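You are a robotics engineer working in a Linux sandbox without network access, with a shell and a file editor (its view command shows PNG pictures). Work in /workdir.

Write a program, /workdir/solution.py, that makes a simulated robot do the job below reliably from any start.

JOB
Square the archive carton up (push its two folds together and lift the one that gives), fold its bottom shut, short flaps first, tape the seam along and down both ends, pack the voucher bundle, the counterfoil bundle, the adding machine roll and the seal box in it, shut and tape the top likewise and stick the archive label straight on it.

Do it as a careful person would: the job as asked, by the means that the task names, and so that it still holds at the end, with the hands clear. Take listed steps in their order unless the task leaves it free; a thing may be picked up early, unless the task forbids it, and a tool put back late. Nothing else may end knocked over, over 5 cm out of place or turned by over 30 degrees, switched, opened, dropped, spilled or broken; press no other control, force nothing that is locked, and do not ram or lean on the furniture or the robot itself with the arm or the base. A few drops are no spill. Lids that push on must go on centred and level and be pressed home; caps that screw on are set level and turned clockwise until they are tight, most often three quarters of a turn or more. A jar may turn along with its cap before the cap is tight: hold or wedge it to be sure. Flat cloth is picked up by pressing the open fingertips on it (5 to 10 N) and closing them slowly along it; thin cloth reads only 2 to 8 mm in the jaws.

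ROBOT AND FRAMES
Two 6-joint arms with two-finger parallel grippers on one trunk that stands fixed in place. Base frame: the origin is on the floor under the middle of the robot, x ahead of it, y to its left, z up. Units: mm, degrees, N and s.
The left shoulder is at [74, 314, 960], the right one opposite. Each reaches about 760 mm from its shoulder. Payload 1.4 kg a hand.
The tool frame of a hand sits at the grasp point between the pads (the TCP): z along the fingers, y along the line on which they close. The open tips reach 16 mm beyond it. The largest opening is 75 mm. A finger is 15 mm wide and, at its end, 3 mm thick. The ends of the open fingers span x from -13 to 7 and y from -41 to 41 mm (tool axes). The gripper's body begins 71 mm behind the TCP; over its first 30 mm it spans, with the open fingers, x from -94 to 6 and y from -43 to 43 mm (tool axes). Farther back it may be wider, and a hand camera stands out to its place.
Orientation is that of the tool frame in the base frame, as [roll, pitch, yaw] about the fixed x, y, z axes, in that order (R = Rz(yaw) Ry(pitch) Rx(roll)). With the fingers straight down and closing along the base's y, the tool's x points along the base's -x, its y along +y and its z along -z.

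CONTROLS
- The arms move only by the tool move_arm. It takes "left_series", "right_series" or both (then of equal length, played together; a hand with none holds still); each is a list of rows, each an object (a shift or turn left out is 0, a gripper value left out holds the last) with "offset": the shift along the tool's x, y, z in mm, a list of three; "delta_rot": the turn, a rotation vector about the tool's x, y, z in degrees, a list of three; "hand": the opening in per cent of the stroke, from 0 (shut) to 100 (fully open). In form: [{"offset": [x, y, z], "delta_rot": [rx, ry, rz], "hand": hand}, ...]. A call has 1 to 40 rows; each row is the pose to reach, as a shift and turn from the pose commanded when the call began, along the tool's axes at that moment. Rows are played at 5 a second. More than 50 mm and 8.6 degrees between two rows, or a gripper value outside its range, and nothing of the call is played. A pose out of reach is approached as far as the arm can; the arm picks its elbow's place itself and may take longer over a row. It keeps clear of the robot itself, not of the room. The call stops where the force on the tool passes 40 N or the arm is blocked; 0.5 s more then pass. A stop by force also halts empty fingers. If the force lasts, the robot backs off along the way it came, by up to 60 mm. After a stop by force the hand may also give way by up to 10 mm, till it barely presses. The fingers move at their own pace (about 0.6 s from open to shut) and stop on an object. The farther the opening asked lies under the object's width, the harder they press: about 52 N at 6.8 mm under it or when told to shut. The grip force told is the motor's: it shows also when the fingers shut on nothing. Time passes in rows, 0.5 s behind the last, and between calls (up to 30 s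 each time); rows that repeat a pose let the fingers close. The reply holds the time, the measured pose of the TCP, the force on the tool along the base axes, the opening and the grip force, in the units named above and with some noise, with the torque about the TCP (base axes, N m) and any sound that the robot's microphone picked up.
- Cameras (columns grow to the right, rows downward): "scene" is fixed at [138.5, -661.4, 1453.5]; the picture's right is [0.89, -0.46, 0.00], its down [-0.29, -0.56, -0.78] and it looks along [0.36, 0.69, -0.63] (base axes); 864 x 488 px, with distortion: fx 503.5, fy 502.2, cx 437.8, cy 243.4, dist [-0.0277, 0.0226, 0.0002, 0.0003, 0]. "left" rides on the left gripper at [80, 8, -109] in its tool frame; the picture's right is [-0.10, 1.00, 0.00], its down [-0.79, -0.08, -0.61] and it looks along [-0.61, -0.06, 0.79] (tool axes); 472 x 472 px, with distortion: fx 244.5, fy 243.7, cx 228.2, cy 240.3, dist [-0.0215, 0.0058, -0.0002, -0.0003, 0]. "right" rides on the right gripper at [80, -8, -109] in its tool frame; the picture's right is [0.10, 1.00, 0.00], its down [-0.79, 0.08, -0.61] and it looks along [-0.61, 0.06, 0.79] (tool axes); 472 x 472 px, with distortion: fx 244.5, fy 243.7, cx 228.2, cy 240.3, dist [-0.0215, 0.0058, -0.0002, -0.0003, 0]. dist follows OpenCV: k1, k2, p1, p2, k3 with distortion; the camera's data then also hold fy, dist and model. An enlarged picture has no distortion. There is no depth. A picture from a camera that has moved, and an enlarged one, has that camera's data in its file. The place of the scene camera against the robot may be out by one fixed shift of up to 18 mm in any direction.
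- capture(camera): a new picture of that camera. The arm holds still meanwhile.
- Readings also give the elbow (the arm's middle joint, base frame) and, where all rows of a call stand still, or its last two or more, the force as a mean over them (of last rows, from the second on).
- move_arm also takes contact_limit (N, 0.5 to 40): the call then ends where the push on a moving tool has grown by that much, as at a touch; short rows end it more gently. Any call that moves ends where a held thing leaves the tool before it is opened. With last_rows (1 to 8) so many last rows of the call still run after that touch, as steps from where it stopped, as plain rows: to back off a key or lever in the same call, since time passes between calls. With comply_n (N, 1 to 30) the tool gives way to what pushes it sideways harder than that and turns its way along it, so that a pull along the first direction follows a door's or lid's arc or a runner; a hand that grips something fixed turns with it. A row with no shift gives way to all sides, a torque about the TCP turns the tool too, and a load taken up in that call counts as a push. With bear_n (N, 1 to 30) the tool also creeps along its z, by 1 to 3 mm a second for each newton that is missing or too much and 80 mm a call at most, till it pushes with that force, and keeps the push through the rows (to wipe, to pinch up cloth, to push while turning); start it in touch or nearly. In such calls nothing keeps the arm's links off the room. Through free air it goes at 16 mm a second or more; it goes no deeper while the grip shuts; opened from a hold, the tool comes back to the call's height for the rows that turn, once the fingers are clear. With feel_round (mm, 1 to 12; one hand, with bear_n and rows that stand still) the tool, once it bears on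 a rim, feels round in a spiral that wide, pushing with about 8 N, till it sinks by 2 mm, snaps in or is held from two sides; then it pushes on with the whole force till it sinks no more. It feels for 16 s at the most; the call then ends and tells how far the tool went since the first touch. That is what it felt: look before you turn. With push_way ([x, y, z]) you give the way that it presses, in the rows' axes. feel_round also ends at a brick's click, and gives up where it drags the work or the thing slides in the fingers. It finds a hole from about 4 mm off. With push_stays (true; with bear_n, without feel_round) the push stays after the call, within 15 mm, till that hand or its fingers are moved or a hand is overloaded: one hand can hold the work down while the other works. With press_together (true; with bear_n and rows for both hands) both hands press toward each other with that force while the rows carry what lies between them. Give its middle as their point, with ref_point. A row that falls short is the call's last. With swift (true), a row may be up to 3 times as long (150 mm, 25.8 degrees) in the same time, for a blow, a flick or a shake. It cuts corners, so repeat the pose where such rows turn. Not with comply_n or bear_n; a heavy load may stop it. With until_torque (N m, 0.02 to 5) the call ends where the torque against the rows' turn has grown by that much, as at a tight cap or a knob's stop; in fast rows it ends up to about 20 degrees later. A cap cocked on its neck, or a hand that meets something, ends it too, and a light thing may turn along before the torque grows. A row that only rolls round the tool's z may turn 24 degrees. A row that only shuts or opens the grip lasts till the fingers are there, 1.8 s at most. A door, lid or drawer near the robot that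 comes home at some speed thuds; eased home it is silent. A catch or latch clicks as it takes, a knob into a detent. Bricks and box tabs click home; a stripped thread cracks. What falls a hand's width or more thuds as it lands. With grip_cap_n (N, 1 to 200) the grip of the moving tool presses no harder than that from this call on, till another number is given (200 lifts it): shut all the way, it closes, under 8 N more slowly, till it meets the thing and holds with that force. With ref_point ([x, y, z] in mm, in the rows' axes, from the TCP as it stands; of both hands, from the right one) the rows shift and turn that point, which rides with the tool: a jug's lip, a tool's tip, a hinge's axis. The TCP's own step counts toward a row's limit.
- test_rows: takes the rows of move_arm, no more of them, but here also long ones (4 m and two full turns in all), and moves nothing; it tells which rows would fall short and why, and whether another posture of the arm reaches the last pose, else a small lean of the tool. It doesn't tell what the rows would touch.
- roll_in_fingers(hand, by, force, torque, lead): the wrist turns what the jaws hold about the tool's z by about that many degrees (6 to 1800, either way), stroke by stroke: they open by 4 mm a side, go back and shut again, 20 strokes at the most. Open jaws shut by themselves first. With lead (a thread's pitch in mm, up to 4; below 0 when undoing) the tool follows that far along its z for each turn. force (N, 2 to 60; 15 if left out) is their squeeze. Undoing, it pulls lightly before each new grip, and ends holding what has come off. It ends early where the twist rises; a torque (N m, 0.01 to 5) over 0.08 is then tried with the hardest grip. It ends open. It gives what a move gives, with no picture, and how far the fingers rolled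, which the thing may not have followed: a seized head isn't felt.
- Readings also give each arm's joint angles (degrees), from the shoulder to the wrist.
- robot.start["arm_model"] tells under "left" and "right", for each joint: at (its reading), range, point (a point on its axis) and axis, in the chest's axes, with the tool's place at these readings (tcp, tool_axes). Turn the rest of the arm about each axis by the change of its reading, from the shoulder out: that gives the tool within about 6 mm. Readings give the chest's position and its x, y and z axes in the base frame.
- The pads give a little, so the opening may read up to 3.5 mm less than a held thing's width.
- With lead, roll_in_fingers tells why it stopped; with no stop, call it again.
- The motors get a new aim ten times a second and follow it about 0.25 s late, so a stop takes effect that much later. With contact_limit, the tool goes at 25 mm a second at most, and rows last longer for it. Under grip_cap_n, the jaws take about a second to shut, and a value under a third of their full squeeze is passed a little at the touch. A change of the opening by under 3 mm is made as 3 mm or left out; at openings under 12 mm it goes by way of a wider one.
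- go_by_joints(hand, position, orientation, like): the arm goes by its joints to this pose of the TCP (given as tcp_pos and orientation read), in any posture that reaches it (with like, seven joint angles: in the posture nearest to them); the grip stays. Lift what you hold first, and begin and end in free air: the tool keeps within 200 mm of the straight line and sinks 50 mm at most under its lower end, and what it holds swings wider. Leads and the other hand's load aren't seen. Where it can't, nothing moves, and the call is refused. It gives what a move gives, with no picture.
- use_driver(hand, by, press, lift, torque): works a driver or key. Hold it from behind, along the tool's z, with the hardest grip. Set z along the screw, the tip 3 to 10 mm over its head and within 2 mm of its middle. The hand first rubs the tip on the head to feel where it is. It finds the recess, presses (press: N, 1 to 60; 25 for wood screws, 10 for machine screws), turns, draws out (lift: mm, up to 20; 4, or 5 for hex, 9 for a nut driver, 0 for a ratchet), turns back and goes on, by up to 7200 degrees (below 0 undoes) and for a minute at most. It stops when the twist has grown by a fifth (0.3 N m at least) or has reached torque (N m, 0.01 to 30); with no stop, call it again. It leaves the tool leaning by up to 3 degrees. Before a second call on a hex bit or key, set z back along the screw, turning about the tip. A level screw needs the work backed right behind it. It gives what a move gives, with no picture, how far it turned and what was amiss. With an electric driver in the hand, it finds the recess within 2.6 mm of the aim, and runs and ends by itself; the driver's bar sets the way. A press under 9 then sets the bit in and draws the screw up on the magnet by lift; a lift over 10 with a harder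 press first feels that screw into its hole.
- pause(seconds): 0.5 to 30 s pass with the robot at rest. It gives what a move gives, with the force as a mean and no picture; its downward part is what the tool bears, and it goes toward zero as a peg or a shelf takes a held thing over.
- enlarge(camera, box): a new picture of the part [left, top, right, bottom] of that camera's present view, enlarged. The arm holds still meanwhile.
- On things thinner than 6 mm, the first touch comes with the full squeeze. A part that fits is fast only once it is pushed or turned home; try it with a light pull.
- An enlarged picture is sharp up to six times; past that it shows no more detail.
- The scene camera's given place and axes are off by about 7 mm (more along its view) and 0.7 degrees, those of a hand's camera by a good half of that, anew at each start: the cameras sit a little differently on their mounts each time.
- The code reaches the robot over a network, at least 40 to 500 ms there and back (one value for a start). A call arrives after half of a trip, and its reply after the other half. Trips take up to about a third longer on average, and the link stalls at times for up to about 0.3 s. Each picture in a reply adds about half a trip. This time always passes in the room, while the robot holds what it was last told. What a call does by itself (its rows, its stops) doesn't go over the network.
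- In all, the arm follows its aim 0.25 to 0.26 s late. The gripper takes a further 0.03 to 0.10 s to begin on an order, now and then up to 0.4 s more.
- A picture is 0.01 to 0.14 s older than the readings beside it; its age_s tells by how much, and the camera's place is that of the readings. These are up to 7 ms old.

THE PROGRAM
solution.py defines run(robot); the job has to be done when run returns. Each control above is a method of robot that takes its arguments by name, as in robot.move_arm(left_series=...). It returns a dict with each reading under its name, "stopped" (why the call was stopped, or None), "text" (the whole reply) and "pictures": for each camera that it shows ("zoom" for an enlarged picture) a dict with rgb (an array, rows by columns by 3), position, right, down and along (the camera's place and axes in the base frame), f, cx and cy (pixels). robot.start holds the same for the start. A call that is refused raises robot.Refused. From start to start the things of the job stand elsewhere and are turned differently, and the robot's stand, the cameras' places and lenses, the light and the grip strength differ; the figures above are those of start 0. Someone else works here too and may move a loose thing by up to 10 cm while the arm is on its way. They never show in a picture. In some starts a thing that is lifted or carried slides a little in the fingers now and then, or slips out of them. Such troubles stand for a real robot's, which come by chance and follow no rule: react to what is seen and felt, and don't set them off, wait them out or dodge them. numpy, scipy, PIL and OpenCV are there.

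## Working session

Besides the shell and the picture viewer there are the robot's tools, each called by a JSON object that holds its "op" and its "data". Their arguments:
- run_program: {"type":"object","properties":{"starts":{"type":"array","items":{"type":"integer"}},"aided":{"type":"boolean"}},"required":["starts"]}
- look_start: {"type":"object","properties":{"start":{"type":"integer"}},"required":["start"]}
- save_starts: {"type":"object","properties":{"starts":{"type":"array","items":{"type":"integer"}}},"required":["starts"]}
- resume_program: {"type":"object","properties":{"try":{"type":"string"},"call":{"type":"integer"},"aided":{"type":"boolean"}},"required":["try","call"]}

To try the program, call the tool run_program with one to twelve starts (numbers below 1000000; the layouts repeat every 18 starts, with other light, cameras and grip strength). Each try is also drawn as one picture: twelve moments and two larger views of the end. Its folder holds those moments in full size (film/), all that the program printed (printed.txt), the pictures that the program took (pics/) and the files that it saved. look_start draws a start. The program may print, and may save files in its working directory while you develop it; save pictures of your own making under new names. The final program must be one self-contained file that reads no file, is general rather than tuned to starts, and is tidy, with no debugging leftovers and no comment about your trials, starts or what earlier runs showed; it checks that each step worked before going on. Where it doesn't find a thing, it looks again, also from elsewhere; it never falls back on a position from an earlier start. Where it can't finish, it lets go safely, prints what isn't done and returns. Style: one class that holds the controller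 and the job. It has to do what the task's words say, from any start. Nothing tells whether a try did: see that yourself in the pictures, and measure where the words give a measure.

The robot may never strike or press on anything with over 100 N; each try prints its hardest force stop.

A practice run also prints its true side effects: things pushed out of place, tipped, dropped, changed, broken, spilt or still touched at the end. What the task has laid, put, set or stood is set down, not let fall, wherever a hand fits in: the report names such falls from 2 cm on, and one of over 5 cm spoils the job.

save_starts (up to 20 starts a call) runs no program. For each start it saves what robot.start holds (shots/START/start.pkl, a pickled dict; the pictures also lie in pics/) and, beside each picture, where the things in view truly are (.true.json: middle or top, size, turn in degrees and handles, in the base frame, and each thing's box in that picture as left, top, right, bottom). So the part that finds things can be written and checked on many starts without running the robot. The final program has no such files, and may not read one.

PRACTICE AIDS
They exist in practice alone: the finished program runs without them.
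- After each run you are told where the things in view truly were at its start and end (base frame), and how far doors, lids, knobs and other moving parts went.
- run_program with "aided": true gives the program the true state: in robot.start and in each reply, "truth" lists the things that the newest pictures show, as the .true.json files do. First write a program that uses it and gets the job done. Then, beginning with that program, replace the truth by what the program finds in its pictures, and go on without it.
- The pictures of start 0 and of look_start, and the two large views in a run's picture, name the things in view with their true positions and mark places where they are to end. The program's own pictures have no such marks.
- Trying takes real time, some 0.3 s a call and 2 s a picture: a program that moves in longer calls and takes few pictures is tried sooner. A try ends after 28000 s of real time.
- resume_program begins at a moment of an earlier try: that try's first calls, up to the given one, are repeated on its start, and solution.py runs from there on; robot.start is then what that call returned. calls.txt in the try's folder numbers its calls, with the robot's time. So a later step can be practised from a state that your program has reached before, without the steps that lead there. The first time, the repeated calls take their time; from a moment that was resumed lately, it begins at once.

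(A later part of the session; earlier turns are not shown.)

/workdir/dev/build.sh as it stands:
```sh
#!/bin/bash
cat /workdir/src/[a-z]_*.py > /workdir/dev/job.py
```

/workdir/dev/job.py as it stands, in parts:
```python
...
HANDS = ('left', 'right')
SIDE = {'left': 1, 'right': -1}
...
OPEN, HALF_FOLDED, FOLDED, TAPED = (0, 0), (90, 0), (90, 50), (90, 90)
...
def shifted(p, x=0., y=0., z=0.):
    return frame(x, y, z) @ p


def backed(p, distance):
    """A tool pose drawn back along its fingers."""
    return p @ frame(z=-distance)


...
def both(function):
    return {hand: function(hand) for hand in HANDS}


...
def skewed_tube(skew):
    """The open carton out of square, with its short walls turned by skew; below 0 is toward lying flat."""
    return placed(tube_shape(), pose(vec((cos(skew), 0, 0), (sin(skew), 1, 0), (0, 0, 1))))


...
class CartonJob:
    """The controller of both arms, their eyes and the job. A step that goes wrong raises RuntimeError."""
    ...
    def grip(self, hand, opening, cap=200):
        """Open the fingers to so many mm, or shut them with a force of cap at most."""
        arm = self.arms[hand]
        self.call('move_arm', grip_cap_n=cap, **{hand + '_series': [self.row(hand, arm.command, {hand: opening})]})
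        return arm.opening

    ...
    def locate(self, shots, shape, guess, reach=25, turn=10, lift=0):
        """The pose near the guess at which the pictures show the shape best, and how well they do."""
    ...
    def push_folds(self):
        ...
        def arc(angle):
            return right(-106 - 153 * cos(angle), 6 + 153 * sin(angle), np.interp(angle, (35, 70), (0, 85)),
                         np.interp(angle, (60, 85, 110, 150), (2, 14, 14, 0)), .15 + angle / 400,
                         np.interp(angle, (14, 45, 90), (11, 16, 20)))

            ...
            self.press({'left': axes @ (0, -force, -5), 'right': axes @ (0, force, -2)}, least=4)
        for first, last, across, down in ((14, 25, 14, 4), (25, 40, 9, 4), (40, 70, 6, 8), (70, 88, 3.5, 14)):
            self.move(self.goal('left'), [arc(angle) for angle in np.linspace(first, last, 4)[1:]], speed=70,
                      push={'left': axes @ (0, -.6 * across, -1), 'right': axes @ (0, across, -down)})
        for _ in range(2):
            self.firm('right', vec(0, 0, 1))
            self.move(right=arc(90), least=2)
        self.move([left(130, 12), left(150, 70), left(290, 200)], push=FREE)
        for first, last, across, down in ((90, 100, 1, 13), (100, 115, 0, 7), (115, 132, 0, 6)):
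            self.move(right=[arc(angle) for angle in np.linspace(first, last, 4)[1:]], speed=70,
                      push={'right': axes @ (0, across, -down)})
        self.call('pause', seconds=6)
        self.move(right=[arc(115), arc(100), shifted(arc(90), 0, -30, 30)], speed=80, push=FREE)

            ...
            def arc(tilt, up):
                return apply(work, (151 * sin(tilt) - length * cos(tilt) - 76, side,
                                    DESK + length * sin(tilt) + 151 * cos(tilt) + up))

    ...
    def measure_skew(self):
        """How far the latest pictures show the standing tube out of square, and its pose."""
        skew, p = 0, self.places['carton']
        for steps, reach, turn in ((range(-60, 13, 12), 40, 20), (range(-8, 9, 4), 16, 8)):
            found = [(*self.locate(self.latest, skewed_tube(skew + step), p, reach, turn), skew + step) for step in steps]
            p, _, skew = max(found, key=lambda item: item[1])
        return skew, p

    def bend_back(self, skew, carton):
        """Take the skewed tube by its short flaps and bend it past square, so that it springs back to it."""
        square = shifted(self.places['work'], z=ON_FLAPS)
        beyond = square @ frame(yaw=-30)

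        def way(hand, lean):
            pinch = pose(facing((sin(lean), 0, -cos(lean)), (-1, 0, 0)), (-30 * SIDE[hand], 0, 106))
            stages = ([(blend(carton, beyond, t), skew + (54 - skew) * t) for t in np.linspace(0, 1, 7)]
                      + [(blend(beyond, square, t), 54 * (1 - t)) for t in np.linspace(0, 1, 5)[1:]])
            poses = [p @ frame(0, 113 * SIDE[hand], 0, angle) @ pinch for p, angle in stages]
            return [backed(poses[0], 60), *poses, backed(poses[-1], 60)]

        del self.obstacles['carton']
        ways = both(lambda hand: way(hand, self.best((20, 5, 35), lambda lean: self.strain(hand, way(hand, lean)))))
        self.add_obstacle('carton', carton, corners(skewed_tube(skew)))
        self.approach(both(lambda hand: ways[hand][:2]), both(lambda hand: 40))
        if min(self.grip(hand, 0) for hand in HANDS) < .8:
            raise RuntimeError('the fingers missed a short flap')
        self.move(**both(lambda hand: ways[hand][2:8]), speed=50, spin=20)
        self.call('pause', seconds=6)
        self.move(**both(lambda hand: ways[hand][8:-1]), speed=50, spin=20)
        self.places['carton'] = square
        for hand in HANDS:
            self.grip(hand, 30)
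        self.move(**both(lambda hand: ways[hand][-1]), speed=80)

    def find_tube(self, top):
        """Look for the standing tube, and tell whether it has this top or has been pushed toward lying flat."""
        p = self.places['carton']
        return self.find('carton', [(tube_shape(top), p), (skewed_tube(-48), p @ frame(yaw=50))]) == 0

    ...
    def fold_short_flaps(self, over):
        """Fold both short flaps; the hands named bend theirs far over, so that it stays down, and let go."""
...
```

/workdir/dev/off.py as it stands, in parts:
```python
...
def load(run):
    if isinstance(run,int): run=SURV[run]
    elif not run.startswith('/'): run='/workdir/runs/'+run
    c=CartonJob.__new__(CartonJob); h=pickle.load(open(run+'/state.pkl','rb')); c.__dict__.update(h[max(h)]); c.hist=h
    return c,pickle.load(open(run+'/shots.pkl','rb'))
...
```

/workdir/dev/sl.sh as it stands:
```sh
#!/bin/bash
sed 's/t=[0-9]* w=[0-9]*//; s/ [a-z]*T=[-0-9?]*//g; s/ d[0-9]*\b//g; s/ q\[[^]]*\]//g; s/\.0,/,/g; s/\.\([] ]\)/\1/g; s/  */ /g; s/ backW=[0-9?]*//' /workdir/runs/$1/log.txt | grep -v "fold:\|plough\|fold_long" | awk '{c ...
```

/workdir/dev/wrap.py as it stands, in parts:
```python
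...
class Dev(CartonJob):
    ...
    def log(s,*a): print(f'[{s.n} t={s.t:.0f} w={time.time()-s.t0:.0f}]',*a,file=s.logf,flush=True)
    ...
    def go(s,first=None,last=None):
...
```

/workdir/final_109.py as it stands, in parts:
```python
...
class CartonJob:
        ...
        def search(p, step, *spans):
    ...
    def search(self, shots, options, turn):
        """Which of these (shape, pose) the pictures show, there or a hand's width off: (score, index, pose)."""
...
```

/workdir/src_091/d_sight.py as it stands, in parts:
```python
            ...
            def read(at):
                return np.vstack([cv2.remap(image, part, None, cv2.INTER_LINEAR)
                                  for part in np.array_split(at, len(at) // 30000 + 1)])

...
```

```bash
cd /workdir && python - <<'E'
p='src/e_erect.py'; s=open(p).read()
s=s.replace("return [backed(poses[0], 60), *poses, backed(poses[-1], 60)]","return [shifted(poses[0], z=55), *poses, shifted(poses[-1], z=55)]")
s=s.replace("(-30 * SIDE[hand], 0, 106)","(-24 * SIDE[hand], 0, 106)")
s=s.replace("""both(lambda hand: 40))
        if min(self.grip(hand, 0) for hand in HANDS) < .8:""","""dict.fromkeys(HANDS, 36))
        if max(map(self.held_up, HANDS)) > 14 or min(self.grip(hand, 0) for hand in HANDS) < .8:""")
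open(p,'w').write(s)
E
bash dev/build.sh && python - <<'E'
s=open('/workdir/dev/job.py').read()
old="((90, 100, 1, 13), (100, 115, 0, 7), (115, 132, 0, 6))"
assert old in s
s=s.replace(old,"((90, 100, 1, 13), (100, (100 + self.over) / 2, 0, 7), ((100 + self.over) / 2, self.over, 0, 6))")
s=s.replace("[arc(115), arc(100), shifted","[arc((100 + self.over) / 2), arc(100), shifted")
open('/workdir/dev/job.py','w').write(s)
E
cat > solution.py <<'F'
import sys,os,fcntl
sys.path.insert(0,'/workdir/dev')
from wrap import *
class T(Dev):
    def straighten(s):
        if s.skip: s.skip=False; return
        super().straighten()
def run(robot):
    with open('/workdir/dev/counter','a+') as f:
        fcntl.flock(f,fcntl.LOCK_EX); f.seek(0); k=len(f.read()); f.write('x')
    d=T(robot); d.over=121; d.skip=k%2==0; print('skip',d.skip)
    d.go(None,'fold_bottom')
F
rm -f dev/counter
```

```text
(no output)
```

{"op": "run_program", "data": {"starts": [212,205,200,208,213,198], "aided": true}}

```text
start 212: the program ran to its end; ended at 289 s after 141 calls; force stops 0; side effects: none; picture: runs/120_start212/film.png
truly, at the start (base frame, mm): archive carton middle [392.0, -55.0, 752.0], turned -88.0 degrees; voucher bundle middle [399.0, 183.0, 776.0], turned -90.0 degrees; archive carton inside top [352.0, -56.0, 828.0], turned -88.0 degrees; counterfoil bundle middle [597.0, 183.0, 774.0], turned -90.0 degrees; adding machine roll middle [497.0, 227.0, 781.0], turned -90.0 degrees; seal box middle [498.0, 139.0, 777.0], turned -90.0 degrees; archive label middle [346.0, -442.0, 837.0], turned -90.0 degrees; archive carton back bottom flap middle [314.0, -208.0, 761.0], turned to 0.0 degrees (shut 90.0, open 0.0); archive carton front bottom flap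 middle [308.0, -58.0, 752.0], turned to 0.0 degrees (shut 90.0, open 0.0); archive carton left bottom flap middle [310.0, -23.0, 758.0], turned to 0.0 degrees (shut 90.0, open 0.0); archive carton back wall middle [398.0, -204.0, 761.0], turned to 178.0 degrees (shut 90.0, open 0.0); archive carton right bottom flap middle [320.0, -243.0, 754.0], turned to -0.0 degrees (shut 90.0, open 0.0); archive carton left wall middle [390.0, -20.0, 758.0], turned to 2.0 degrees (shut 90.0, open 0.0); archive carton right wall middle [400.0, -240.0, 754.0], turned to 2.0 degrees (shut 90.0, open 0.0); archive carton back top flap middle [482.0, -201.0, 761.0], turned to 0.0 degrees (shut 90.0, open 0.0); archive carton front top flap middle [475.0, -51.0, 752.0], turned to 0.0 degrees (shut 90.0, open 0.0)
truly, at the end (base frame, mm): archive carton middle [360.0, -39.0, 871.0], turned -90.0 degrees; voucher bundle middle [399.0, 183.0, 776.0], turned -90.0 degrees; archive label middle [346.0, -442.0, 837.0], turned -90.0 degrees; label feeder middle [372.0, -442.0, 799.0], turned -90.0 degrees; tape board middle [428.0, -512.0, 764.0], turned -90.0 degrees; archive carton right wall middle [437.0, -151.0, 871.0], turned to 89.6 degrees (shut 90.0, open 0.0); red tape gun middle [492.0, -514.0, 791.0], turned -90.0 degrees; archive carton right bottom flap middle [437.0, -113.0, 913.0], turned to 90.5 degrees (shut 90.0, open 0.0); archive carton right top flap middle [436.0, -152.0, 792.0], turned to -1.4 degrees (shut 90.0, open 0.0); goods board middle [501.0, 183.0, 764.0], turned -90.0 degrees; archive carton left wall middle [437.0, 72.0, 871.0], turned to 89.6 degrees (shut 90.0, open 0.0); archive carton front bottom flap middle [390.0, -39.0, 941.0], turned to 51.0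 degrees (shut 90.0, open 0.0); archive carton left top flap middle [437.0, 72.0, 792.0], turned to -0.2 degrees (shut 90.0, open 0.0); archive carton left bottom flap middle [437.0, 34.0, 912.0], turned to 91.7 degrees (shut 90.0, open 0.0); archive carton back bottom flap middle [484.0, -40.0, 941.0], turned to 51.1 degrees (shut 90.0, open 0.0); archive carton front top flap middle [360.0, -39.0, 788.0], turned to -0.1 degrees (shut 90.0, open 0.0)
truly, parts that move: archive carton back bottom flap turns from 90 (shut) to 0 (open) degrees: 0 at the start, -7.8 to 90.4 on the way, 51.1 at the end; archive carton front bottom flap turns from 90 (shut) to 0 (open) degrees: 0 at the start, -1.4 to 90.3 on the way, 51 at the end; archive carton left bottom flap turns from 90 (shut) to 0 (open) degrees: 0 at the start, -1.4 to 162.9 on the way, 91.7 at the end; archive carton back wall turns from 90 (shut) to 0 (open) degrees: 178 at the start, 45 to 178 on the way, 90.4 at the end; archive carton right bottom flap turns from 90 (shut) to 0 (open) degrees: -0 at the start, -0.9 to 161.1 on the way, 90.5 at the end; archive carton left wall turns from 90 (shut) to 0 (open) degrees: 2 at the start, 2 to 135 on the way, 89.6 at the end; archive carton right wall turns from 90 (shut) to 0 (open) degrees: 2 at the start, 2 to 135 on the way, 89.6 at the end; archive carton back top flap turns from 90 (shut) to 0 (open) degrees: 0 at the start, -1.2 to 3 on the way, 0.4 at the end
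skip True

start 205: the program ran to its end; ended at 772 s after 402 calls; force stops 0; side effects: none; picture: runs/120_start205/film.png
truly, at the start (base frame, mm): archive carton middle [431.0, 0.0, 752.0], turned -85.0 degrees; voucher bundle middle [438.0, 308.0, 776.0], turned -100.0 degrees; archive carton inside top [392.0, -4.0, 828.0], turned -85.0 degrees; counterfoil bundle middle [633.0, 274.0, 774.0], turned -100.0 degrees; adding machine roll middle [544.0, 335.0, 781.0], turned -100.0 degrees; seal box middle [528.0, 248.0, 777.0], turned -100.0 degrees; archive label middle [405.0, -364.0, 837.0], turned -88.0 degrees; archive carton front bottom flap middle [348.0, -8.0, 752.0], turned to 0.0 degrees (shut 90.0, open 0.0); archive carton back bottom flap middle [362.0, -157.0, 761.0], turned to 0.0 degrees (shut 90.0, open 0.0); archive carton left bottom flap middle [348.0, 27.0, 758.0], turned to 0.0 degrees (shut 90.0, open 0.0); archive carton right bottom flap middle [369.0, -192.0, 754.0], turned to -0.0 degrees (shut 90.0, open 0.0); archive carton back wall middle [445.0, -150.0, 761.0], turned to 178.0 degrees (shut 90.0, open 0.0); archive carton left wall middle [428.0, 35.0, 758.0], turned to 2.0 degrees (shut 90.0, open 0.0); goods board middle [539.0, 291.0, 764.0], turned -100.0 degrees; archive carton front top flap middle [515.0, 8.0, 752.0], turned to 0.0 degrees (shut 90.0, open 0.0); archive carton left top flap middle [507.0, 42.0, 758.0], turned to 0.0 degrees (shut 90.0, open 0.0)
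truly, at the end (base frame, mm): archive carton middle [419.0, -173.0, 871.0], turned -46.0 degrees; voucher bundle middle [438.0, 308.0, 776.0], turned -100.0 degrees; archive carton inside top [474.0, -120.0, 911.0], turned -46.0 degrees; counterfoil bundle middle [633.0, 274.0, 774.0], turned -100.0 degrees; adding machine roll middle [544.0, 335.0, 781.0], turned -100.0 degrees; seal box middle [528.0, 248.0, 777.0], turned -100.0 degrees; archive label middle [405.0, -364.0, 837.0], turned -88.0 degrees; archive carton front bottom flap middle [411.0, -181.0, 954.0], turned to -16.6 degrees (shut 90.0, open 0.0); archive carton left bottom flap middle [420.0, -77.0, 944.0], turned to 34.5 degrees (shut 90.0, open 0.0); archive carton left wall middle [410.0, -58.0, 871.0], turned to 72.3 degrees (shut 90.0, open 0.0); archive carton right bottom flap middle [564.0, -217.0, 951.0], turned to 3.9 degrees (shut 90.0, open 0.0); archive carton back bottom flap middle [557.0, -103.0, 955.0], turned to -1.3 degrees (shut 90.0, open 0.0); label feeder middle [431.0, -363.0, 799.0], turned -88.0 degrees; archive carton right wall middle [565.0, -219.0, 871.0], turned to 72.3 degrees (shut 90.0, open 0.0); archive carton left top flap middle [410.0, -59.0, 791.0], turned to 1.0 degrees (shut 90.0, open 0.0); archive carton front top flap middle [418.0, -174.0, 788.0], turned to -1.2 degrees (shut 90.0, open 0.0)
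truly, parts that move: archive carton front bottom flap turns from 90 (shut) to 0 (open) degrees: 0 at the start, -34.8 to 0.3 on the way, -16.6 at the end; archive carton back bottom flap turns from 90 (shut) to 0 (open) degrees: 0 at the start, -8 to 7.4 on the way, -1.3 at the end; archive carton left bottom flap turns from 90 (shut) to 0 (open) degrees: 0 at the start, 0 to 63.3 on the way, 34.5 at the end; archive carton right bottom flap turns from 90 (shut) to 0 (open) degrees: -0 at the start, -0 to 17.9 on the way, 3.9 at the end; archive carton back wall turns from 90 (shut) to 0 (open) degrees: 178 at the start, 61.3 to 178 on the way, 107.7 at the end; archive carton left wall turns from 90 (shut) to 0 (open) degrees: 2 at the start, 2 to 118.7 on the way, 72.3 at the end; archive carton front top flap turns from 90 (shut) to 0 (open) degrees: 0 at the start, -14.6 to 2.5 on the way, -1.2 at the end; archive carton left top flap turns from 90 (shut) to 0 (open) degrees: 0 at the start, 0 to 5.2 on the way, 1 at the end
skip True
Trouble: the fingers missed the flap
Trouble: the fingers missed the flap
Trouble: the fingers missed a short flap
Trouble: the fingers missed a short flap
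Trouble: the fingers missed a short flap
Trouble: the fingers missed a short flap
Trouble: the carton does not stay square
Trouble: the fingers missed a short flap
Trouble: the fingers missed a short flap
Trouble: the fingers missed a short flap
Trouble: the fingers missed a short flap
Trouble: the carton does not stay square
Trouble: the fingers missed a short flap
Trouble: the fingers missed a short flap
Trouble: the fingers missed a short flap
Trouble: the fingers missed a short flap
Trouble: the carton does not stay square
Trouble: the fingers missed a short flap
Trouble: the fingers missed a short flap
Trouble: the fingers missed a short flap
Trouble: the fingers missed a short flap
Trouble: the carton does not stay square
FAIL in fold_bottom RuntimeError('the flaps do not stay down')

start 200: the program ran to its end; ended at 286 s after 141 calls; force stops 0; side effects: none; picture: runs/120_start200/film.png
truly, at the start (base frame, mm): archive carton middle [495.0, 0.0, 752.0], turned -84.0 degrees; voucher bundle middle [424.0, 219.0, 776.0], turned -88.0 degrees; archive carton inside top [456.0, -4.0, 828.0], turned -84.0 degrees; counterfoil bundle middle [622.0, 227.0, 774.0], turned -88.0 degrees; adding machine roll middle [522.0, 267.0, 781.0], turned -88.0 degrees; seal box middle [525.0, 179.0, 777.0], turned -88.0 degrees; archive label middle [443.0, -396.0, 837.0], turned -90.0 degrees; archive carton back bottom flap middle [427.0, -158.0, 761.0], turned to 0.0 degrees (shut 90.0, open 0.0); archive carton front bottom flap middle [412.0, -8.0, 752.0], turned to 0.0 degrees (shut 90.0, open 0.0); archive carton left bottom flap middle [412.0, 27.0, 758.0], turned to 0.0 degrees (shut 90.0, open 0.0); archive carton back wall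 middle [510.0, -149.0, 761.0], turned to 178.0 degrees (shut 90.0, open 0.0); archive carton left wall middle [492.0, 35.0, 758.0], turned to 2.0 degrees (shut 90.0, open 0.0); archive carton back top flap middle [594.0, -141.0, 761.0], turned to 0.0 degrees (shut 90.0, open 0.0); archive carton front top flap middle [579.0, 8.0, 752.0], turned to 0.0 degrees (shut 90.0, open 0.0); archive carton left top flap middle [571.0, 43.0, 758.0], turned to 0.0 degrees (shut 90.0, open 0.0); label feeder middle [469.0, -396.0, 799.0], turned -90.0 degrees
truly, at the end (base frame, mm): archive carton middle [384.0, -28.0, 871.0], turned -92.0 degrees; voucher bundle middle [424.0, 219.0, 776.0], turned -88.0 degrees; counterfoil bundle middle [622.0, 227.0, 774.0], turned -88.0 degrees; adding machine roll middle [522.0, 267.0, 781.0], turned -88.0 degrees; seal box middle [525.0, 179.0, 777.0], turned -88.0 degrees; archive label middle [443.0, -396.0, 837.0], turned -90.0 degrees; label feeder middle [469.0, -396.0, 799.0], turned -90.0 degrees; archive carton right wall middle [458.0, -141.0, 871.0], turned to 90.6 degrees (shut 90.0, open 0.0); tape board middle [524.0, -466.0, 764.0], turned -90.0 degrees; archive carton right bottom flap middle [459.0, -103.0, 912.0], turned to 91.8 degrees (shut 90.0, open 0.0); archive carton right top flap middle [458.0, -141.0, 792.0], turned to -0.2 degrees (shut 90.0, open 0.0); goods board middle [526.0, 223.0, 764.0], turned -88.0 degrees; red tape gun middle [589.0, -467.0, 791.0], turned -90.0 degrees; archive carton left wall middle [464.0, 82.0, 871.0], turned to 90.6 degrees (shut 90.0, open 0.0); archive carton left top flap middle [464.0, 83.0, 792.0], turned to -0.3 degrees (shut 90.0, open 0.0); archive carton left bottom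 flap middle [464.0, 44.0, 912.0], turned to 92.1 degrees (shut 90.0, open 0.0)
truly, parts that move: archive carton back bottom flap turns from 90 (shut) to 0 (open) degrees: 0 at the start, -6.3 to 90.4 on the way, 51 at the end; archive carton front bottom flap turns from 90 (shut) to 0 (open) degrees: 0 at the start, -1.6 to 90.4 on the way, 51 at the end; archive carton left bottom flap turns from 90 (shut) to 0 (open) degrees: 0 at the start, -0.5 to 163.8 on the way, 92.1 at the end; archive carton back wall turns from 90 (shut) to 0 (open) degrees: 178 at the start, 45 to 178 on the way, 89.4 at the end; archive carton left wall turns from 90 (shut) to 0 (open) degrees: 2 at the start, 2 to 135 on the way, 90.6 at the end; archive carton back top flap turns from 90 (shut) to 0 (open) degrees: 0 at the start, -1.9 to 1.9 on the way, 0.9 at the end; archive carton front top flap turns from 90 (shut) to 0 (open) degrees: 0 at the start, -1.8 to 0.1 on the way, 0.1 at the end; archive carton left top flap turns from 90 (shut) to 0 (open) degrees: 0 at the start, -0.3 to 0 on the way, -0.3 at the end
skip True

start 208: the program ran to its end; ended at 277 s after 125 calls; force stops 0; side effects: none; picture: runs/120_start208/film.png
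truly, at the start (base frame, mm): archive carton middle [453.0, 31.0, 752.0], turned -98.0 degrees; voucher bundle middle [382.0, 305.0, 776.0], turned -89.0 degrees; archive carton inside top [413.0, 37.0, 828.0], turned -98.0 degrees; counterfoil bundle middle [580.0, 308.0, 774.0], turned -89.0 degrees; adding machine roll middle [480.0, 350.0, 781.0], turned -89.0 degrees; seal box middle [482.0, 262.0, 777.0], turned -89.0 degrees; archive label middle [394.0, -400.0, 837.0], turned -90.0 degrees; archive carton back bottom flap middle [348.0, -105.0, 761.0], turned to 0.0 degrees (shut 90.0, open 0.0); archive carton right bottom flap middle [346.0, -141.0, 754.0], turned to -0.0 degrees (shut 90.0, open 0.0); archive carton front bottom flap middle [370.0, 43.0, 752.0], turned to 0.0 degrees (shut 90.0, open 0.0); archive carton left bottom flap middle [379.0, 77.0, 758.0], turned to 0.0 degrees (shut 90.0, open 0.0); archive carton back wall middle [431.0, -117.0, 761.0], turned to 178.0 degrees (shut 90.0, open 0.0); archive carton right wall middle [425.0, -152.0, 754.0], turned to 2.0 degrees (shut 90.0, open 0.0); archive carton left wall middle [458.0, 66.0, 758.0], turned to 2.0 degrees (shut 90.0, open 0.0); archive carton back top flap middle [514.0, -130.0, 761.0], turned to 0.0 degrees (shut 90.0, open 0.0); archive carton right top flap middle [505.0, -164.0, 754.0], turned to -0.0 degrees (shut 90.0, open 0.0)
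truly, at the end (base frame, mm): archive carton middle [375.0, -35.0, 871.0], turned -91.0 degrees; voucher bundle middle [382.0, 305.0, 776.0], turned -89.0 degrees; counterfoil bundle middle [580.0, 308.0, 774.0], turned -89.0 degrees; adding machine roll middle [480.0, 350.0, 781.0], turned -89.0 degrees; archive label middle [394.0, -400.0, 837.0], turned -90.0 degrees; label feeder middle [420.0, -400.0, 799.0], turned -90.0 degrees; goods board middle [484.0, 306.0, 764.0], turned -89.0 degrees; tape board middle [477.0, -470.0, 764.0], turned -90.0 degrees; archive carton right wall middle [451.0, -147.0, 871.0], turned to 90.5 degrees (shut 90.0, open 0.0); red tape gun middle [541.0, -471.0, 791.0], turned -90.0 degrees; archive carton right bottom flap middle [451.0, -109.0, 912.0], turned to 91.7 degrees (shut 90.0, open 0.0); archive carton right top flap middle [451.0, -147.0, 792.0], turned to -0.0 degrees (shut 90.0, open 0.0); archive carton left wall middle [454.0, 76.0, 871.0], turned to 90.5 degrees (shut 90.0, open 0.0); archive carton front bottom flap middle [405.0, -36.0, 941.0], turned to 51.1 degrees (shut 90.0, open 0.0); archive carton left top flap middle [454.0, 76.0, 792.0], turned to 0.0 degrees (shut 90.0, open 0.0); archive carton left bottom flap middle [453.0, 38.0, 913.0], turned to 90.7 degrees (shut 90.0, open 0.0)
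truly, parts that move: archive carton back bottom flap turns from 90 (shut) to 0 (open) degrees: 0 at the start, -7.8 to 90.4 on the way, 51.2 at the end; archive carton right bottom flap turns from 90 (shut) to 0 (open) degrees: -0 at the start, -0.9 to 162.6 on the way, 91.7 at the end; archive carton front bottom flap turns from 90 (shut) to 0 (open) degrees: 0 at the start, -0.5 to 90.4 on the way, 51.1 at the end; archive carton left bottom flap turns from 90 (shut) to 0 (open) degrees: 0 at the start, -0.3 to 160.8 on the way, 90.7 at the end; archive carton back wall turns from 90 (shut) to 0 (open) degrees: 178 at the start, 45 to 178 on the way, 89.5 at the end; archive carton right wall turns from 90 (shut) to 0 (open) degrees: 2 at the start, 2 to 135 on the way, 90.5 at the end; archive carton left wall turns from 90 (shut) to 0 (open) degrees: 2 at the start, 2 to 135 on the way, 90.5 at the end; archive carton back top flap turns from 90 (shut) to 0 (open) degrees: 0 at the start, -0.1 to 0.9 on the way, 0.4 at the end
skip False

start 213: the program ran to its end; ended at 317 s after 137 calls; force stops 0; side effects: none; picture: runs/120_start213/film.png
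truly, at the start (base frame, mm): archive carton middle [500.0, 95.0, 752.0], turned -71.0 degrees; voucher bundle middle [468.0, 327.0, 776.0], turned -93.0 degrees; archive carton inside top [462.0, 82.0, 828.0], turned -71.0 degrees; counterfoil bundle middle [666.0, 316.0, 774.0], turned -93.0 degrees; adding machine roll middle [570.0, 365.0, 781.0], turned -93.0 degrees; seal box middle [565.0, 277.0, 777.0], turned -93.0 degrees; archive label middle [443.0, -292.0, 837.0], turned -90.0 degrees; archive carton back bottom flap middle [469.0, -74.0, 761.0], turned to 0.0 degrees (shut 90.0, open 0.0); archive carton front bottom flap middle [421.0, 67.0, 752.0], turned to 0.0 degrees (shut 90.0, open 0.0); archive carton left bottom flap middle [413.0, 102.0, 758.0], turned to 0.0 degrees (shut 90.0, open 0.0); archive carton right bottom flap middle [484.0, -106.0, 754.0], turned to -0.0 degrees (shut 90.0, open 0.0); archive carton back wall middle [549.0, -47.0, 761.0], turned to 178.0 degrees (shut 90.0, open 0.0); label feeder middle [469.0, -292.0, 799.0], turned -90.0 degrees; archive carton left wall middle [488.0, 128.0, 758.0], turned to 2.0 degrees (shut 90.0, open 0.0); archive carton back top flap middle [628.0, -20.0, 761.0], turned to 0.0 degrees (shut 90.0, open 0.0); archive carton front top flap middle [579.0, 122.0, 752.0], turned to 0.0 degrees (shut 90.0, open 0.0)
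truly, at the end (base frame, mm): archive carton middle [389.0, -39.0, 871.0], turned -90.0 degrees; voucher bundle middle [468.0, 327.0, 776.0], turned -93.0 degrees; archive carton inside top [466.0, -39.0, 911.0], turned -90.0 degrees; counterfoil bundle middle [666.0, 316.0, 774.0], turned -93.0 degrees; adding machine roll middle [570.0, 365.0, 781.0], turned -93.0 degrees; seal box middle [565.0, 277.0, 777.0], turned -93.0 degrees; archive label middle [443.0, -292.0, 837.0], turned -90.0 degrees; label feeder middle [469.0, -292.0, 799.0], turned -90.0 degrees; archive carton right wall middle [466.0, -153.0, 871.0], turned to 88.3 degrees (shut 90.0, open 0.0); tape board middle [525.0, -362.0, 764.0], turned -90.0 degrees; archive carton right bottom flap middle [467.0, -114.0, 912.0], turned to 91.8 degrees (shut 90.0, open 0.0); red tape gun middle [589.0, -365.0, 791.0], turned -90.0 degrees; archive carton right top flap middle [466.0, -153.0, 792.0], turned to -0.0 degrees (shut 90.0, open 0.0); goods board middle [570.0, 321.0, 764.0], turned -93.0 degrees; archive carton left wall middle [466.0, 71.0, 871.0], turned to 88.3 degrees (shut 90.0, open 0.0); archive carton front bottom flap middle [419.0, -39.0, 941.0], turned to 51.5 degrees (shut 90.0, open 0.0)
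truly, parts that move: archive carton back bottom flap turns from 90 (shut) to 0 (open) degrees: 0 at the start, -7.7 to 90.4 on the way, 51.6 at the end; archive carton front bottom flap turns from 90 (shut) to 0 (open) degrees: 0 at the start, 0 to 90.5 on the way, 51.5 at the end; archive carton left bottom flap turns from 90 (shut) to 0 (open) degrees: 0 at the start, 0 to 165.2 on the way, 93.4 at the end; archive carton right bottom flap turns from 90 (shut) to 0 (open) degrees: -0 at the start, -1.2 to 162.2 on the way, 91.8 at the end; archive carton back wall turns from 90 (shut) to 0 (open) degrees: 178 at the start, 45 to 178 on the way, 91.7 at the end; archive carton left wall turns from 90 (shut) to 0 (open) degrees: 2 at the start, 2 to 135 on the way, 88.3 at the end; archive carton back top flap turns from 90 (shut) to 0 (open) degrees: 0 at the start, -0.1 to 1.2 on the way, 1.2 at the end; archive carton front top flap turns from 90 (shut) to 0 (open) degrees: 0 at the start, 0 to 1.1 on the way, 0.9 at the end
skip False

start 198: the program ran to its end; ended at 318 s after 137 calls; force stops 0; side effects: none; picture: runs/120_start198/film.png
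truly, at the start (base frame, mm): archive carton middle [497.0, 48.0, 752.0], turned -114.0 degrees; voucher bundle middle [446.0, 282.0, 776.0], turned -93.0 degrees; archive carton inside top [461.0, 65.0, 828.0], turned -114.0 degrees; counterfoil bundle middle [643.0, 273.0, 774.0], turned -93.0 degrees; adding machine roll middle [546.0, 322.0, 781.0], turned -93.0 degrees; seal box middle [542.0, 234.0, 777.0], turned -93.0 degrees; archive label middle [403.0, -369.0, 837.0], turned -90.0 degrees; label feeder middle [429.0, -369.0, 799.0], turned -90.0 degrees; tape board middle [485.0, -439.0, 764.0], turned -90.0 degrees; red tape gun middle [550.0, -440.0, 791.0], turned -90.0 degrees; archive carton right wall middle [421.0, -120.0, 754.0], turned to 2.0 degrees (shut 90.0, open 0.0); archive carton right top flap middle [493.0, -153.0, 754.0], turned to -0.0 degrees (shut 90.0, open 0.0); archive carton right bottom flap middle [348.0, -87.0, 754.0], turned to -0.0 degrees (shut 90.0, open 0.0); archive carton back wall middle [435.0, -88.0, 761.0], turned to 178.0 degrees (shut 90.0, open 0.0); archive carton back top flap middle [512.0, -123.0, 761.0], turned to 0.0 degrees (shut 90.0, open 0.0); archive carton back bottom flap middle [359.0, -53.0, 761.0], turned to 0.0 degrees (shut 90.0, open 0.0)
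truly, at the end (base frame, mm): archive carton middle [354.0, -30.0, 871.0], turned -90.0 degrees; voucher bundle middle [446.0, 282.0, 776.0], turned -93.0 degrees; archive carton inside top [431.0, -30.0, 911.0], turned -90.0 degrees; counterfoil bundle middle [643.0, 273.0, 774.0], turned -93.0 degrees; adding machine roll middle [546.0, 322.0, 781.0], turned -93.0 degrees; seal box middle [542.0, 234.0, 777.0], turned -93.0 degrees; archive label middle [403.0, -369.0, 837.0], turned -90.0 degrees; label feeder middle [429.0, -369.0, 799.0], turned -90.0 degrees; tape board middle [485.0, -439.0, 764.0], turned -90.0 degrees; archive carton right wall middle [430.0, -142.0, 871.0], turned to 89.8 degrees (shut 90.0, open 0.0); red tape gun middle [550.0, -440.0, 791.0], turned -90.0 degrees; archive carton right bottom flap middle [430.0, -104.0, 912.0], turned to 91.1 degrees (shut 90.0, open 0.0); archive carton right top flap middle [430.0, -142.0, 792.0], turned to -0.0 degrees (shut 90.0, open 0.0); goods board middle [547.0, 278.0, 764.0], turned -93.0 degrees; archive carton left wall middle [432.0, 82.0, 871.0], turned to 89.8 degrees (shut 90.0, open 0.0); archive carton left top flap middle [432.0, 82.0, 792.0], turned to -0.0 degrees (shut 90.0, open 0.0)
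truly, parts that move: archive carton right wall turns from 90 (shut) to 0 (open) degrees: 2 at the start, 2 to 135 on the way, 89.8 at the end; archive carton right top flap turns from 90 (shut) to 0 (open) degrees: -0 at the start, -0 to -0 on the way, -0 at the end; archive carton right bottom flap turns from 90 (shut) to 0 (open) degrees: -0 at the start, -0.2 to 161.1 on the way, 91.1 at the end; archive carton back wall turns from 90 (shut) to 0 (open) degrees: 178 at the start, 45 to 178 on the way, 90.2 at the end; archive carton back top flap turns from 90 (shut) to 0 (open) degrees: 0 at the start, -0.1 to 2.5 on the way, 2.5 at the end; archive carton back bottom flap turns from 90 (shut) to 0 (open) degrees: 0 at the start, -8 to 90.4 on the way, 51.5 at the end; archive carton left bottom flap turns from 90 (shut) to 0 (open) degrees: 0 at the start, 0 to 162.5 on the way, 92.1 at the end; archive carton front bottom flap turns from 90 (shut) to 0 (open) degrees: 0 at the start, -0.2 to 90.4 on the way, 51.4 at the end
skip False
```

```bash
cd /workdir && cp final_109.py solution.py; for r in runs/120_*; do echo == $r; sed -n '/MARK stand_tube/,$p' $r/log.txt | python -c "
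import sys,re
L=sys.stdin.read().split('\n'); o=[]
for i,l in enumerate(L):
    if 'SKEW' in l: o.append('SKEW'+l.split('SKEW')[1].split('[')[0])
    if 'TROUBLE' in l or 'FAIL' in l: o.append('!'+l.split('] ',1)[1][:70])
    if 'FOUND carton' in l:
        w=re.search(r'(leftW|rightW)=(\d+)( |$)',L[i+1]); s=re.search(r'score (\S+) (\d)',L[i-1]); o.append(f\"W{w.group(2) if w else '?'}(s{s.group(1)}/{s.group(2)})\")
    if 'bend_back' in l and ' o3 ' in l+' ' or 'bend_back' in l and ' o2 ' in l:
        w=re.search(r'(leftW|rightW)=(\d+)',L[i+1]); o.append('b'+w.group(2))
print(' '.join(o))"; done
```

```text
== runs/120_start198
W78(s0.43/0) SKEW -12  b135 b90 W90(s0.49/0) SKEW 0  W90(s0.54/0) W89(s0.51/0)
== runs/120_start200
W74(s0.34/0) W35(s0.39/1) SKEW -52  b135 b89 W90(s0.42/0) SKEW 0  W90(s0.47/0) W90(s0.45/0)
== runs/120_start205
!TROUBLE RuntimeError: the fingers missed the flap [('<lambda>', 1143), W67(s0.32/1) !TROUBLE RuntimeError: the fingers missed the flap [('<lambda>', 1143), W66(s0.37/1) W71(s0.32/0) W70(s0.32/1) SKEW -16  !TROUBLE RuntimeError: the fingers missed a short flap [('bend_back', 1 W71(s0.32/0) SKEW -16  !TROUBLE RuntimeError: the fingers missed a short flap [('bend_back', 1 W71(s0.36/0) SKEW -20  !TROUBLE RuntimeError: the fingers missed a short flap [('bend_back', 1 W71(s0.35/0) SKEW -20  !TROUBLE RuntimeError: the fingers missed a short flap [('bend_back', 1 W71(s0.36/0) !TROUBLE RuntimeError: the carton does not stay square [('fold_short',  W71(s0.33/1) SKEW -16  !TROUBLE RuntimeError: the fingers missed a short flap [('bend_back', 1 W71(s0.37/0) SKEW -20  !TROUBLE RuntimeError: the fingers missed a short flap [('bend_back', 1 W71(s0.35/0) SKEW -20  !TROUBLE RuntimeError: the fingers missed a short flap [('bend_back', 1 W71(s0.35/0) SKEW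 -20  !TROUBLE RuntimeError: the fingers missed a short flap [('bend_back', 1 W71(s0.35/0) !TROUBLE RuntimeError: the carton does not stay square [('fold_short',  W71(s0.32/1) SKEW -16  !TROUBLE RuntimeError: the fingers missed a short flap [('bend_back', 1 W71(s0.30/0) SKEW -16  !TROUBLE RuntimeError: the fingers missed a short flap [('bend_back', 1 W72(s0.36/0) SKEW -20  !TROUBLE RuntimeError: the fingers missed a short flap [('bend_back', 1 W71(s0.33/0) SKEW -16  !TROUBLE RuntimeError: the fingers missed a short flap [('bend_back', 1 W72(s0.31/0) !TROUBLE RuntimeError: the carton does not stay square [('fold_short',  W72(s0.31/2) SKEW -16  !TROUBLE RuntimeError: the fingers missed a short flap [('bend_back', 1 W72(s0.36/0) SKEW -20  !TROUBLE RuntimeError: the fingers missed a short flap [('bend_back', 1 W72(s0.32/0) SKEW -16  !TROUBLE RuntimeError: the fingers missed a short flap [('bend_back', 1 W72(s0.30/0) SKEW -16  !TROUBLE RuntimeError: the fingers missed a short flap [('bend_back', 1 W72(s0.28/0) !TROUBLE RuntimeError: the carton does not stay square [('fold_short',  W72(s0.32/1) !FAIL Traceback (most recent call last):
== runs/120_start208
W77(s0.36/0) SKEW -16  b135 b91 W90(s0.40/0) SKEW 4  W90(s0.42/0) W90(s0.46/0)
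== runs/120_start212
W71(s0.36/0) W35(s0.42/1) SKEW -56  b135 b90 W90(s0.46/0) SKEW 0  W90(s0.49/0) W89(s0.46/0)
== runs/120_start213
W81(s0.40/0) SKEW -8  b135 b89 W89(s0.46/0) SKEW -4  W88(s0.50/0) W88(s0.48/0)
```

```bash
cd /workdir && cmp solution.py final_109.py && echo "solution = final_109"; bash dev/sl.sh 120_start205 400 | sed -n '/MARK fold_bottom/,$p' | grep -v travel | head -24
```

```text
solution = final_109
[104 ] MARK fold_bottom
[106 ] fold_short_flaps:1280 l p[443 110 997] lag[ -4 -1 -15] F[-1 2 4] o0 r p[ 430 -137 983] lag[ 2 1 -1] F[-1 0 -0] o0
[106 ] carton [397, 12, 871.0] -91.0 90 106 backB=0 frontB=0 leftB=7 leftW=73 rightB=0 rightW=73
[114 ] fold_short_flaps:1284 l p[ 440 111 1010] lag[-0 -1 5] F[ 0 -0 -1] o0 r p[ 432 -135 1011] lag[ 0 -2 3] F[ 4 -0 1] o0
[114 ] carton [415, -139, 871.0] -49.0 90 114 backB=-1 frontB=-16 leftB=34 leftW=70 rightB=3 rightW=70
[118 ] score 0.31 1 from guess [139.1 21.7]
[122 ] score 0.31 1 from guess [103.6 9 ]
[126 ] score 0.28 1 from guess [73.3 5.5]
[130 ] score 0.32 1 from guess [138.3 22 ]
[130 ] FOUND carton 1 [ 438.5 -151.9 871.3] 70.3 err [-33.9 -62.7] 29.3 age 0
[130 ] carton [415, -139, 871.0] -49.0 90 130 backB=-1 frontB=-16 leftB=34 leftW=70 rightB=3 rightW=70
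[130 ] SKEW -16 [ 466.8 -109.8 871.3] 40
[132 ] bend_back:1168 l p[372 -32 976] lag[ 0 -0 1] F[ 2 -2 2] o36 r p[ 562 -187 976] lag[-1 -0 1] F[ 2 -0 1] o36
[132 ] carton [415, -139, 871.0] -49.0 90 132 backB=-1 frontB=-16 leftB=34 leftW=70 rightB=3 rightW=70
[134 ] TROUBLE RuntimeError: the fingers missed a short flap [('bend_back', 1170)]
[135 ] let_go:1020 l p[373 -32 976] lag[-0 0 0] F[ 0 -0 -1] o0
[135 ] carton [416, -147, 871.0] -48.0 90 135 backB=-1 frontB=-16 leftB=34 leftW=71 rightB=1 rightW=71
[136 ] let_go:1024 l p[ 350 -36 1060] lag[-1 -1 2] F[ 2 -3 2] o0
[136 ] carton [416, -147, 871.0] -48.0 90 136 backB=-1 frontB=-16 leftB=34 leftW=71 rightB=0 rightW=71
[137 ] let_go:1020 r p[ 562 -189 976] lag[-0 1 -0] F[0 0 0] o2
[137 ] carton [416, -147, 871.0] -48.0 90 137 backB=-1 frontB=-16 leftB=34 leftW=71 rightB=0 rightW=71
[139 ] let_go:1024 r p[ 539 -193 1062] lag[-0 -1 -1] F[-2 -1 -2] o15
[139 ] carton [416, -147, 871.0] -48.0 90 139 backB=-1 frontB=-16 leftB=34 leftW=71 rightB=3 rightW=71
[143 ] score 0.32 0 from guess [56.3 29.1]
```

```bash
cd /workdir && diff <(cat src_109/e_erect.py src_109/f_fold.py src_109/a_shapes.py) <(cat src/e_erect.py src/f_fold.py src/a_shapes.py)
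```

```text
4,5c4,5
<     def find_carton(self, guess=None, shape=None):
<         self.find('carton', [(shape or self.shapes['carton'], self.places['carton'] if guess is None else guess)])
---
>     def find_carton(self, guess=None):
>         self.find('carton', [(self.shapes['carton'], self.places['carton'] if guess is None else guess)])
153a154,202
>     def measure_skew(self):
>         """How far the latest pictures show the standing tube out of square, and its pose."""
>         skew, p = 0, self.places['carton']
>         for steps, reach, turn in ((range(-60, 13, 12), 40, 20), (range(-8, 9, 4), 16, 8)):
>             found = [(*self.locate(self.latest, skewed_tube(skew + step), p, reach, turn), skew + step) for step in steps]
>             p, _, skew = max(found, key=lambda item: item[1])
>         return skew, p
> 
>     def bend_back(self, skew, carton):
>         """Take the skewed tube by its short flaps and bend it past square, so that it springs back to it."""
>         square = shifted(self.places['work'], z=ON_FLAPS)
>         beyond = square @ frame(yaw=-30)
> 
>         def way(hand, lean):
>             pinch = pose(facing((sin(lean), 0, -cos(lean)), (-1, 0, 0)), (-24 * SIDE[hand], 0, 106))
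>             stages = ([(blend(carton, beyond, t), skew + (54 - skew) * t) for t in np.linspace(0, 1, 7)]
>                       + [(blend(beyond, square, t), 54 * (1 - t)) for t in np.linspace(0, 1, 5)[1:]])
>             poses = [p @ frame(0, 113 * SIDE[hand], 0, angle) @ pinch for p, angle in stages]
>             return [shifted(poses[0], z=55), *poses, shifted(poses[-1], z=55)]
> 
>         del self.obstacles['carton']
>         ways = both(lambda hand: way(hand, self.best((20, 5, 35), lambda lean: self.strain(hand, way(hand, lean)))))
>         self.add_obstacle('carton', carton, corners(skewed_tube(skew)))
>         self.approach(both(lambda hand: ways[hand][:2]), dict.fromkeys(HANDS, 36))
>         if max(map(self.held_up, HANDS)) > 14 or min(self.grip(hand, 0) for hand in HANDS) < .8:
>             raise RuntimeError('the fingers missed a short flap')
>         self.move(**both(lambda hand: ways[hand][2:8]), speed=50, spin=20)
>         self.call('pause', seconds=6)
>         self.move(**both(lambda hand: ways[hand][8:-1]), speed=50, spin=20)
>         self.places['carton'] = square
>         for hand in HANDS:
>             self.grip(hand, 30)
>         self.move(**both(lambda hand: ways[hand][-1]), speed=80)
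> 
>     def find_tube(self, top):
>         """Look for the standing tube, and tell whether it has this top or has been pushed toward lying flat."""
>         p = self.places['carton']
>         return self.find('carton', [(tube_shape(top), p), (skewed_tube(-48), p @ frame(yaw=50))]) == 0
> 
>     def straighten(self):
>         """See that the standing tube is square, since a skewed one gives way to a push on its short flaps."""
>         for _ in range(4):
>             skew, p = self.measure_skew()
>             if abs(skew) < 8:
>                 return
>             self.attempt(self.bend_back, skew, p)
>             self.find_tube(OPEN)
>         raise RuntimeError('the carton does not stay square')
> 
292,293c341,346
<             self.fold_short_flaps(HANDS)
<             self.find_carton(shape=tube_shape(HALF_FOLDED))
---
>             for _ in range(3):
>                 self.straighten()
>                 self.fold_short_flaps(HANDS)
>                 if self.find_tube(HALF_FOLDED):
>                     return
>             raise RuntimeError('the short flaps do not fold')
483a537,541
> 
> 
> def skewed_tube(skew):
>     """The open carton out of square, with its short walls turned by skew; below 0 is toward lying flat."""
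>     return placed(tube_shape(), pose(vec((cos(skew), 0, 0), (sin(skew), 1, 0), (0, 0, 1))))
```

```bash
cd /workdir && python - <<'E'
p='src/e_erect.py'; s=open(p).read()
s=s.replace('''            found = [(*self.locate(self.latest, skewed_tube(skew + step), p, reach, turn), skew + step) for step in steps]
''','''            found = [(*self.locate(self.latest, skewed_tube(skew + step), p, reach, turn), skew + step)
                     for step in steps]
''')
open(p,'w').write(s)
E
bash dev/build.sh; grep -c "self.over" dev/job.py; awk 'length>120{print FILENAME": "FNR}' dev/job.py
cat > dev/tskew2.py <<'E'
import sys,pickle,glob
sys.path.insert(0,'/workdir/dev')
from wrap import *
from multiprocessing import Pool
def one(run):
    st=pickle.load(open(f'/workdir/runs/{run}/state.pkl','rb')); shots=pickle.load(open(f'/workdir/runs/{run}/shots.pkl','rb')); finds=pickle.load(open(f'/workdir/runs/{run}/finds.pkl','rb'))
    n=[int(l[1:].split()[0]) for l in open(f'/workdir/runs/{run}/log.txt') if 'MARK fold_bottom' in l][0]
    j=CartonJob.__new__(CartonJob); j.__dict__.update(st[n])
    f=[f for f in finds if f[0]>n][0]; j.latest=[s for s in shots if s.n in f[1]]; j.places['carton']=f[4][2]
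    return j.measure_skew()[0]
runs=[r.split('/')[-1] for a in sys.argv[1:] for r in sorted(glob.glob(f'/workdir/runs/{a}_start*'))]
with Pool(2) as P: print(P.map(one,runs))
E
OMP_NUM_THREADS=1 timeout 500 python dev/tskew2.py 097 099
```

```text
0
[0, 0, -4, 0, 0, 4, 0, 0, 12, 0, 0, -4, 0, -4, 0, 0, -4, 0, 4, 0, 0, -4, -4, -4]
```

```bash
cd /workdir && python - <<'E'
p='src/f_fold.py'; s=open(p).read()
old='''            for _ in range(3):
                self.straighten()
                self.fold_short_flaps(HANDS)
                if self.find_tube(HALF_FOLDED):
                    return
            raise RuntimeError('the short flaps do not fold')

'''
new='''            for _ in range(3):
                self.fold_short_flaps(HANDS)
                if self.find_tube(HALF_FOLDED):
                    return
                self.straighten()
            raise RuntimeError('the short flaps do not fold')

        self.straighten()
'''
assert old in s
open(p,'w').write(s.replace(old,new))
E
bash dev/build.sh && cp dev/job.py solution.py && cp dev/job.py final_121.py && rm -rf src_121 && cp -r src src_121 && python -m py_compile solution.py && sed -n '/def fold_bottom/,/def fold_top/p' solution.py && (python -m pyflakes solution.py 2>&1 | head -3)
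```

```text
    def fold_bottom(self):
        def fold_short():
            for _ in range(3):
                self.fold_short_flaps(HANDS)
                if self.find_tube(HALF_FOLDED):
                    return
                self.straighten()
            raise RuntimeError('the short flaps do not fold')

        self.straighten()
        self.fold_end(fold_short, OPEN)

    def fold_top(self):
python3.13: No module named pyflakes
```

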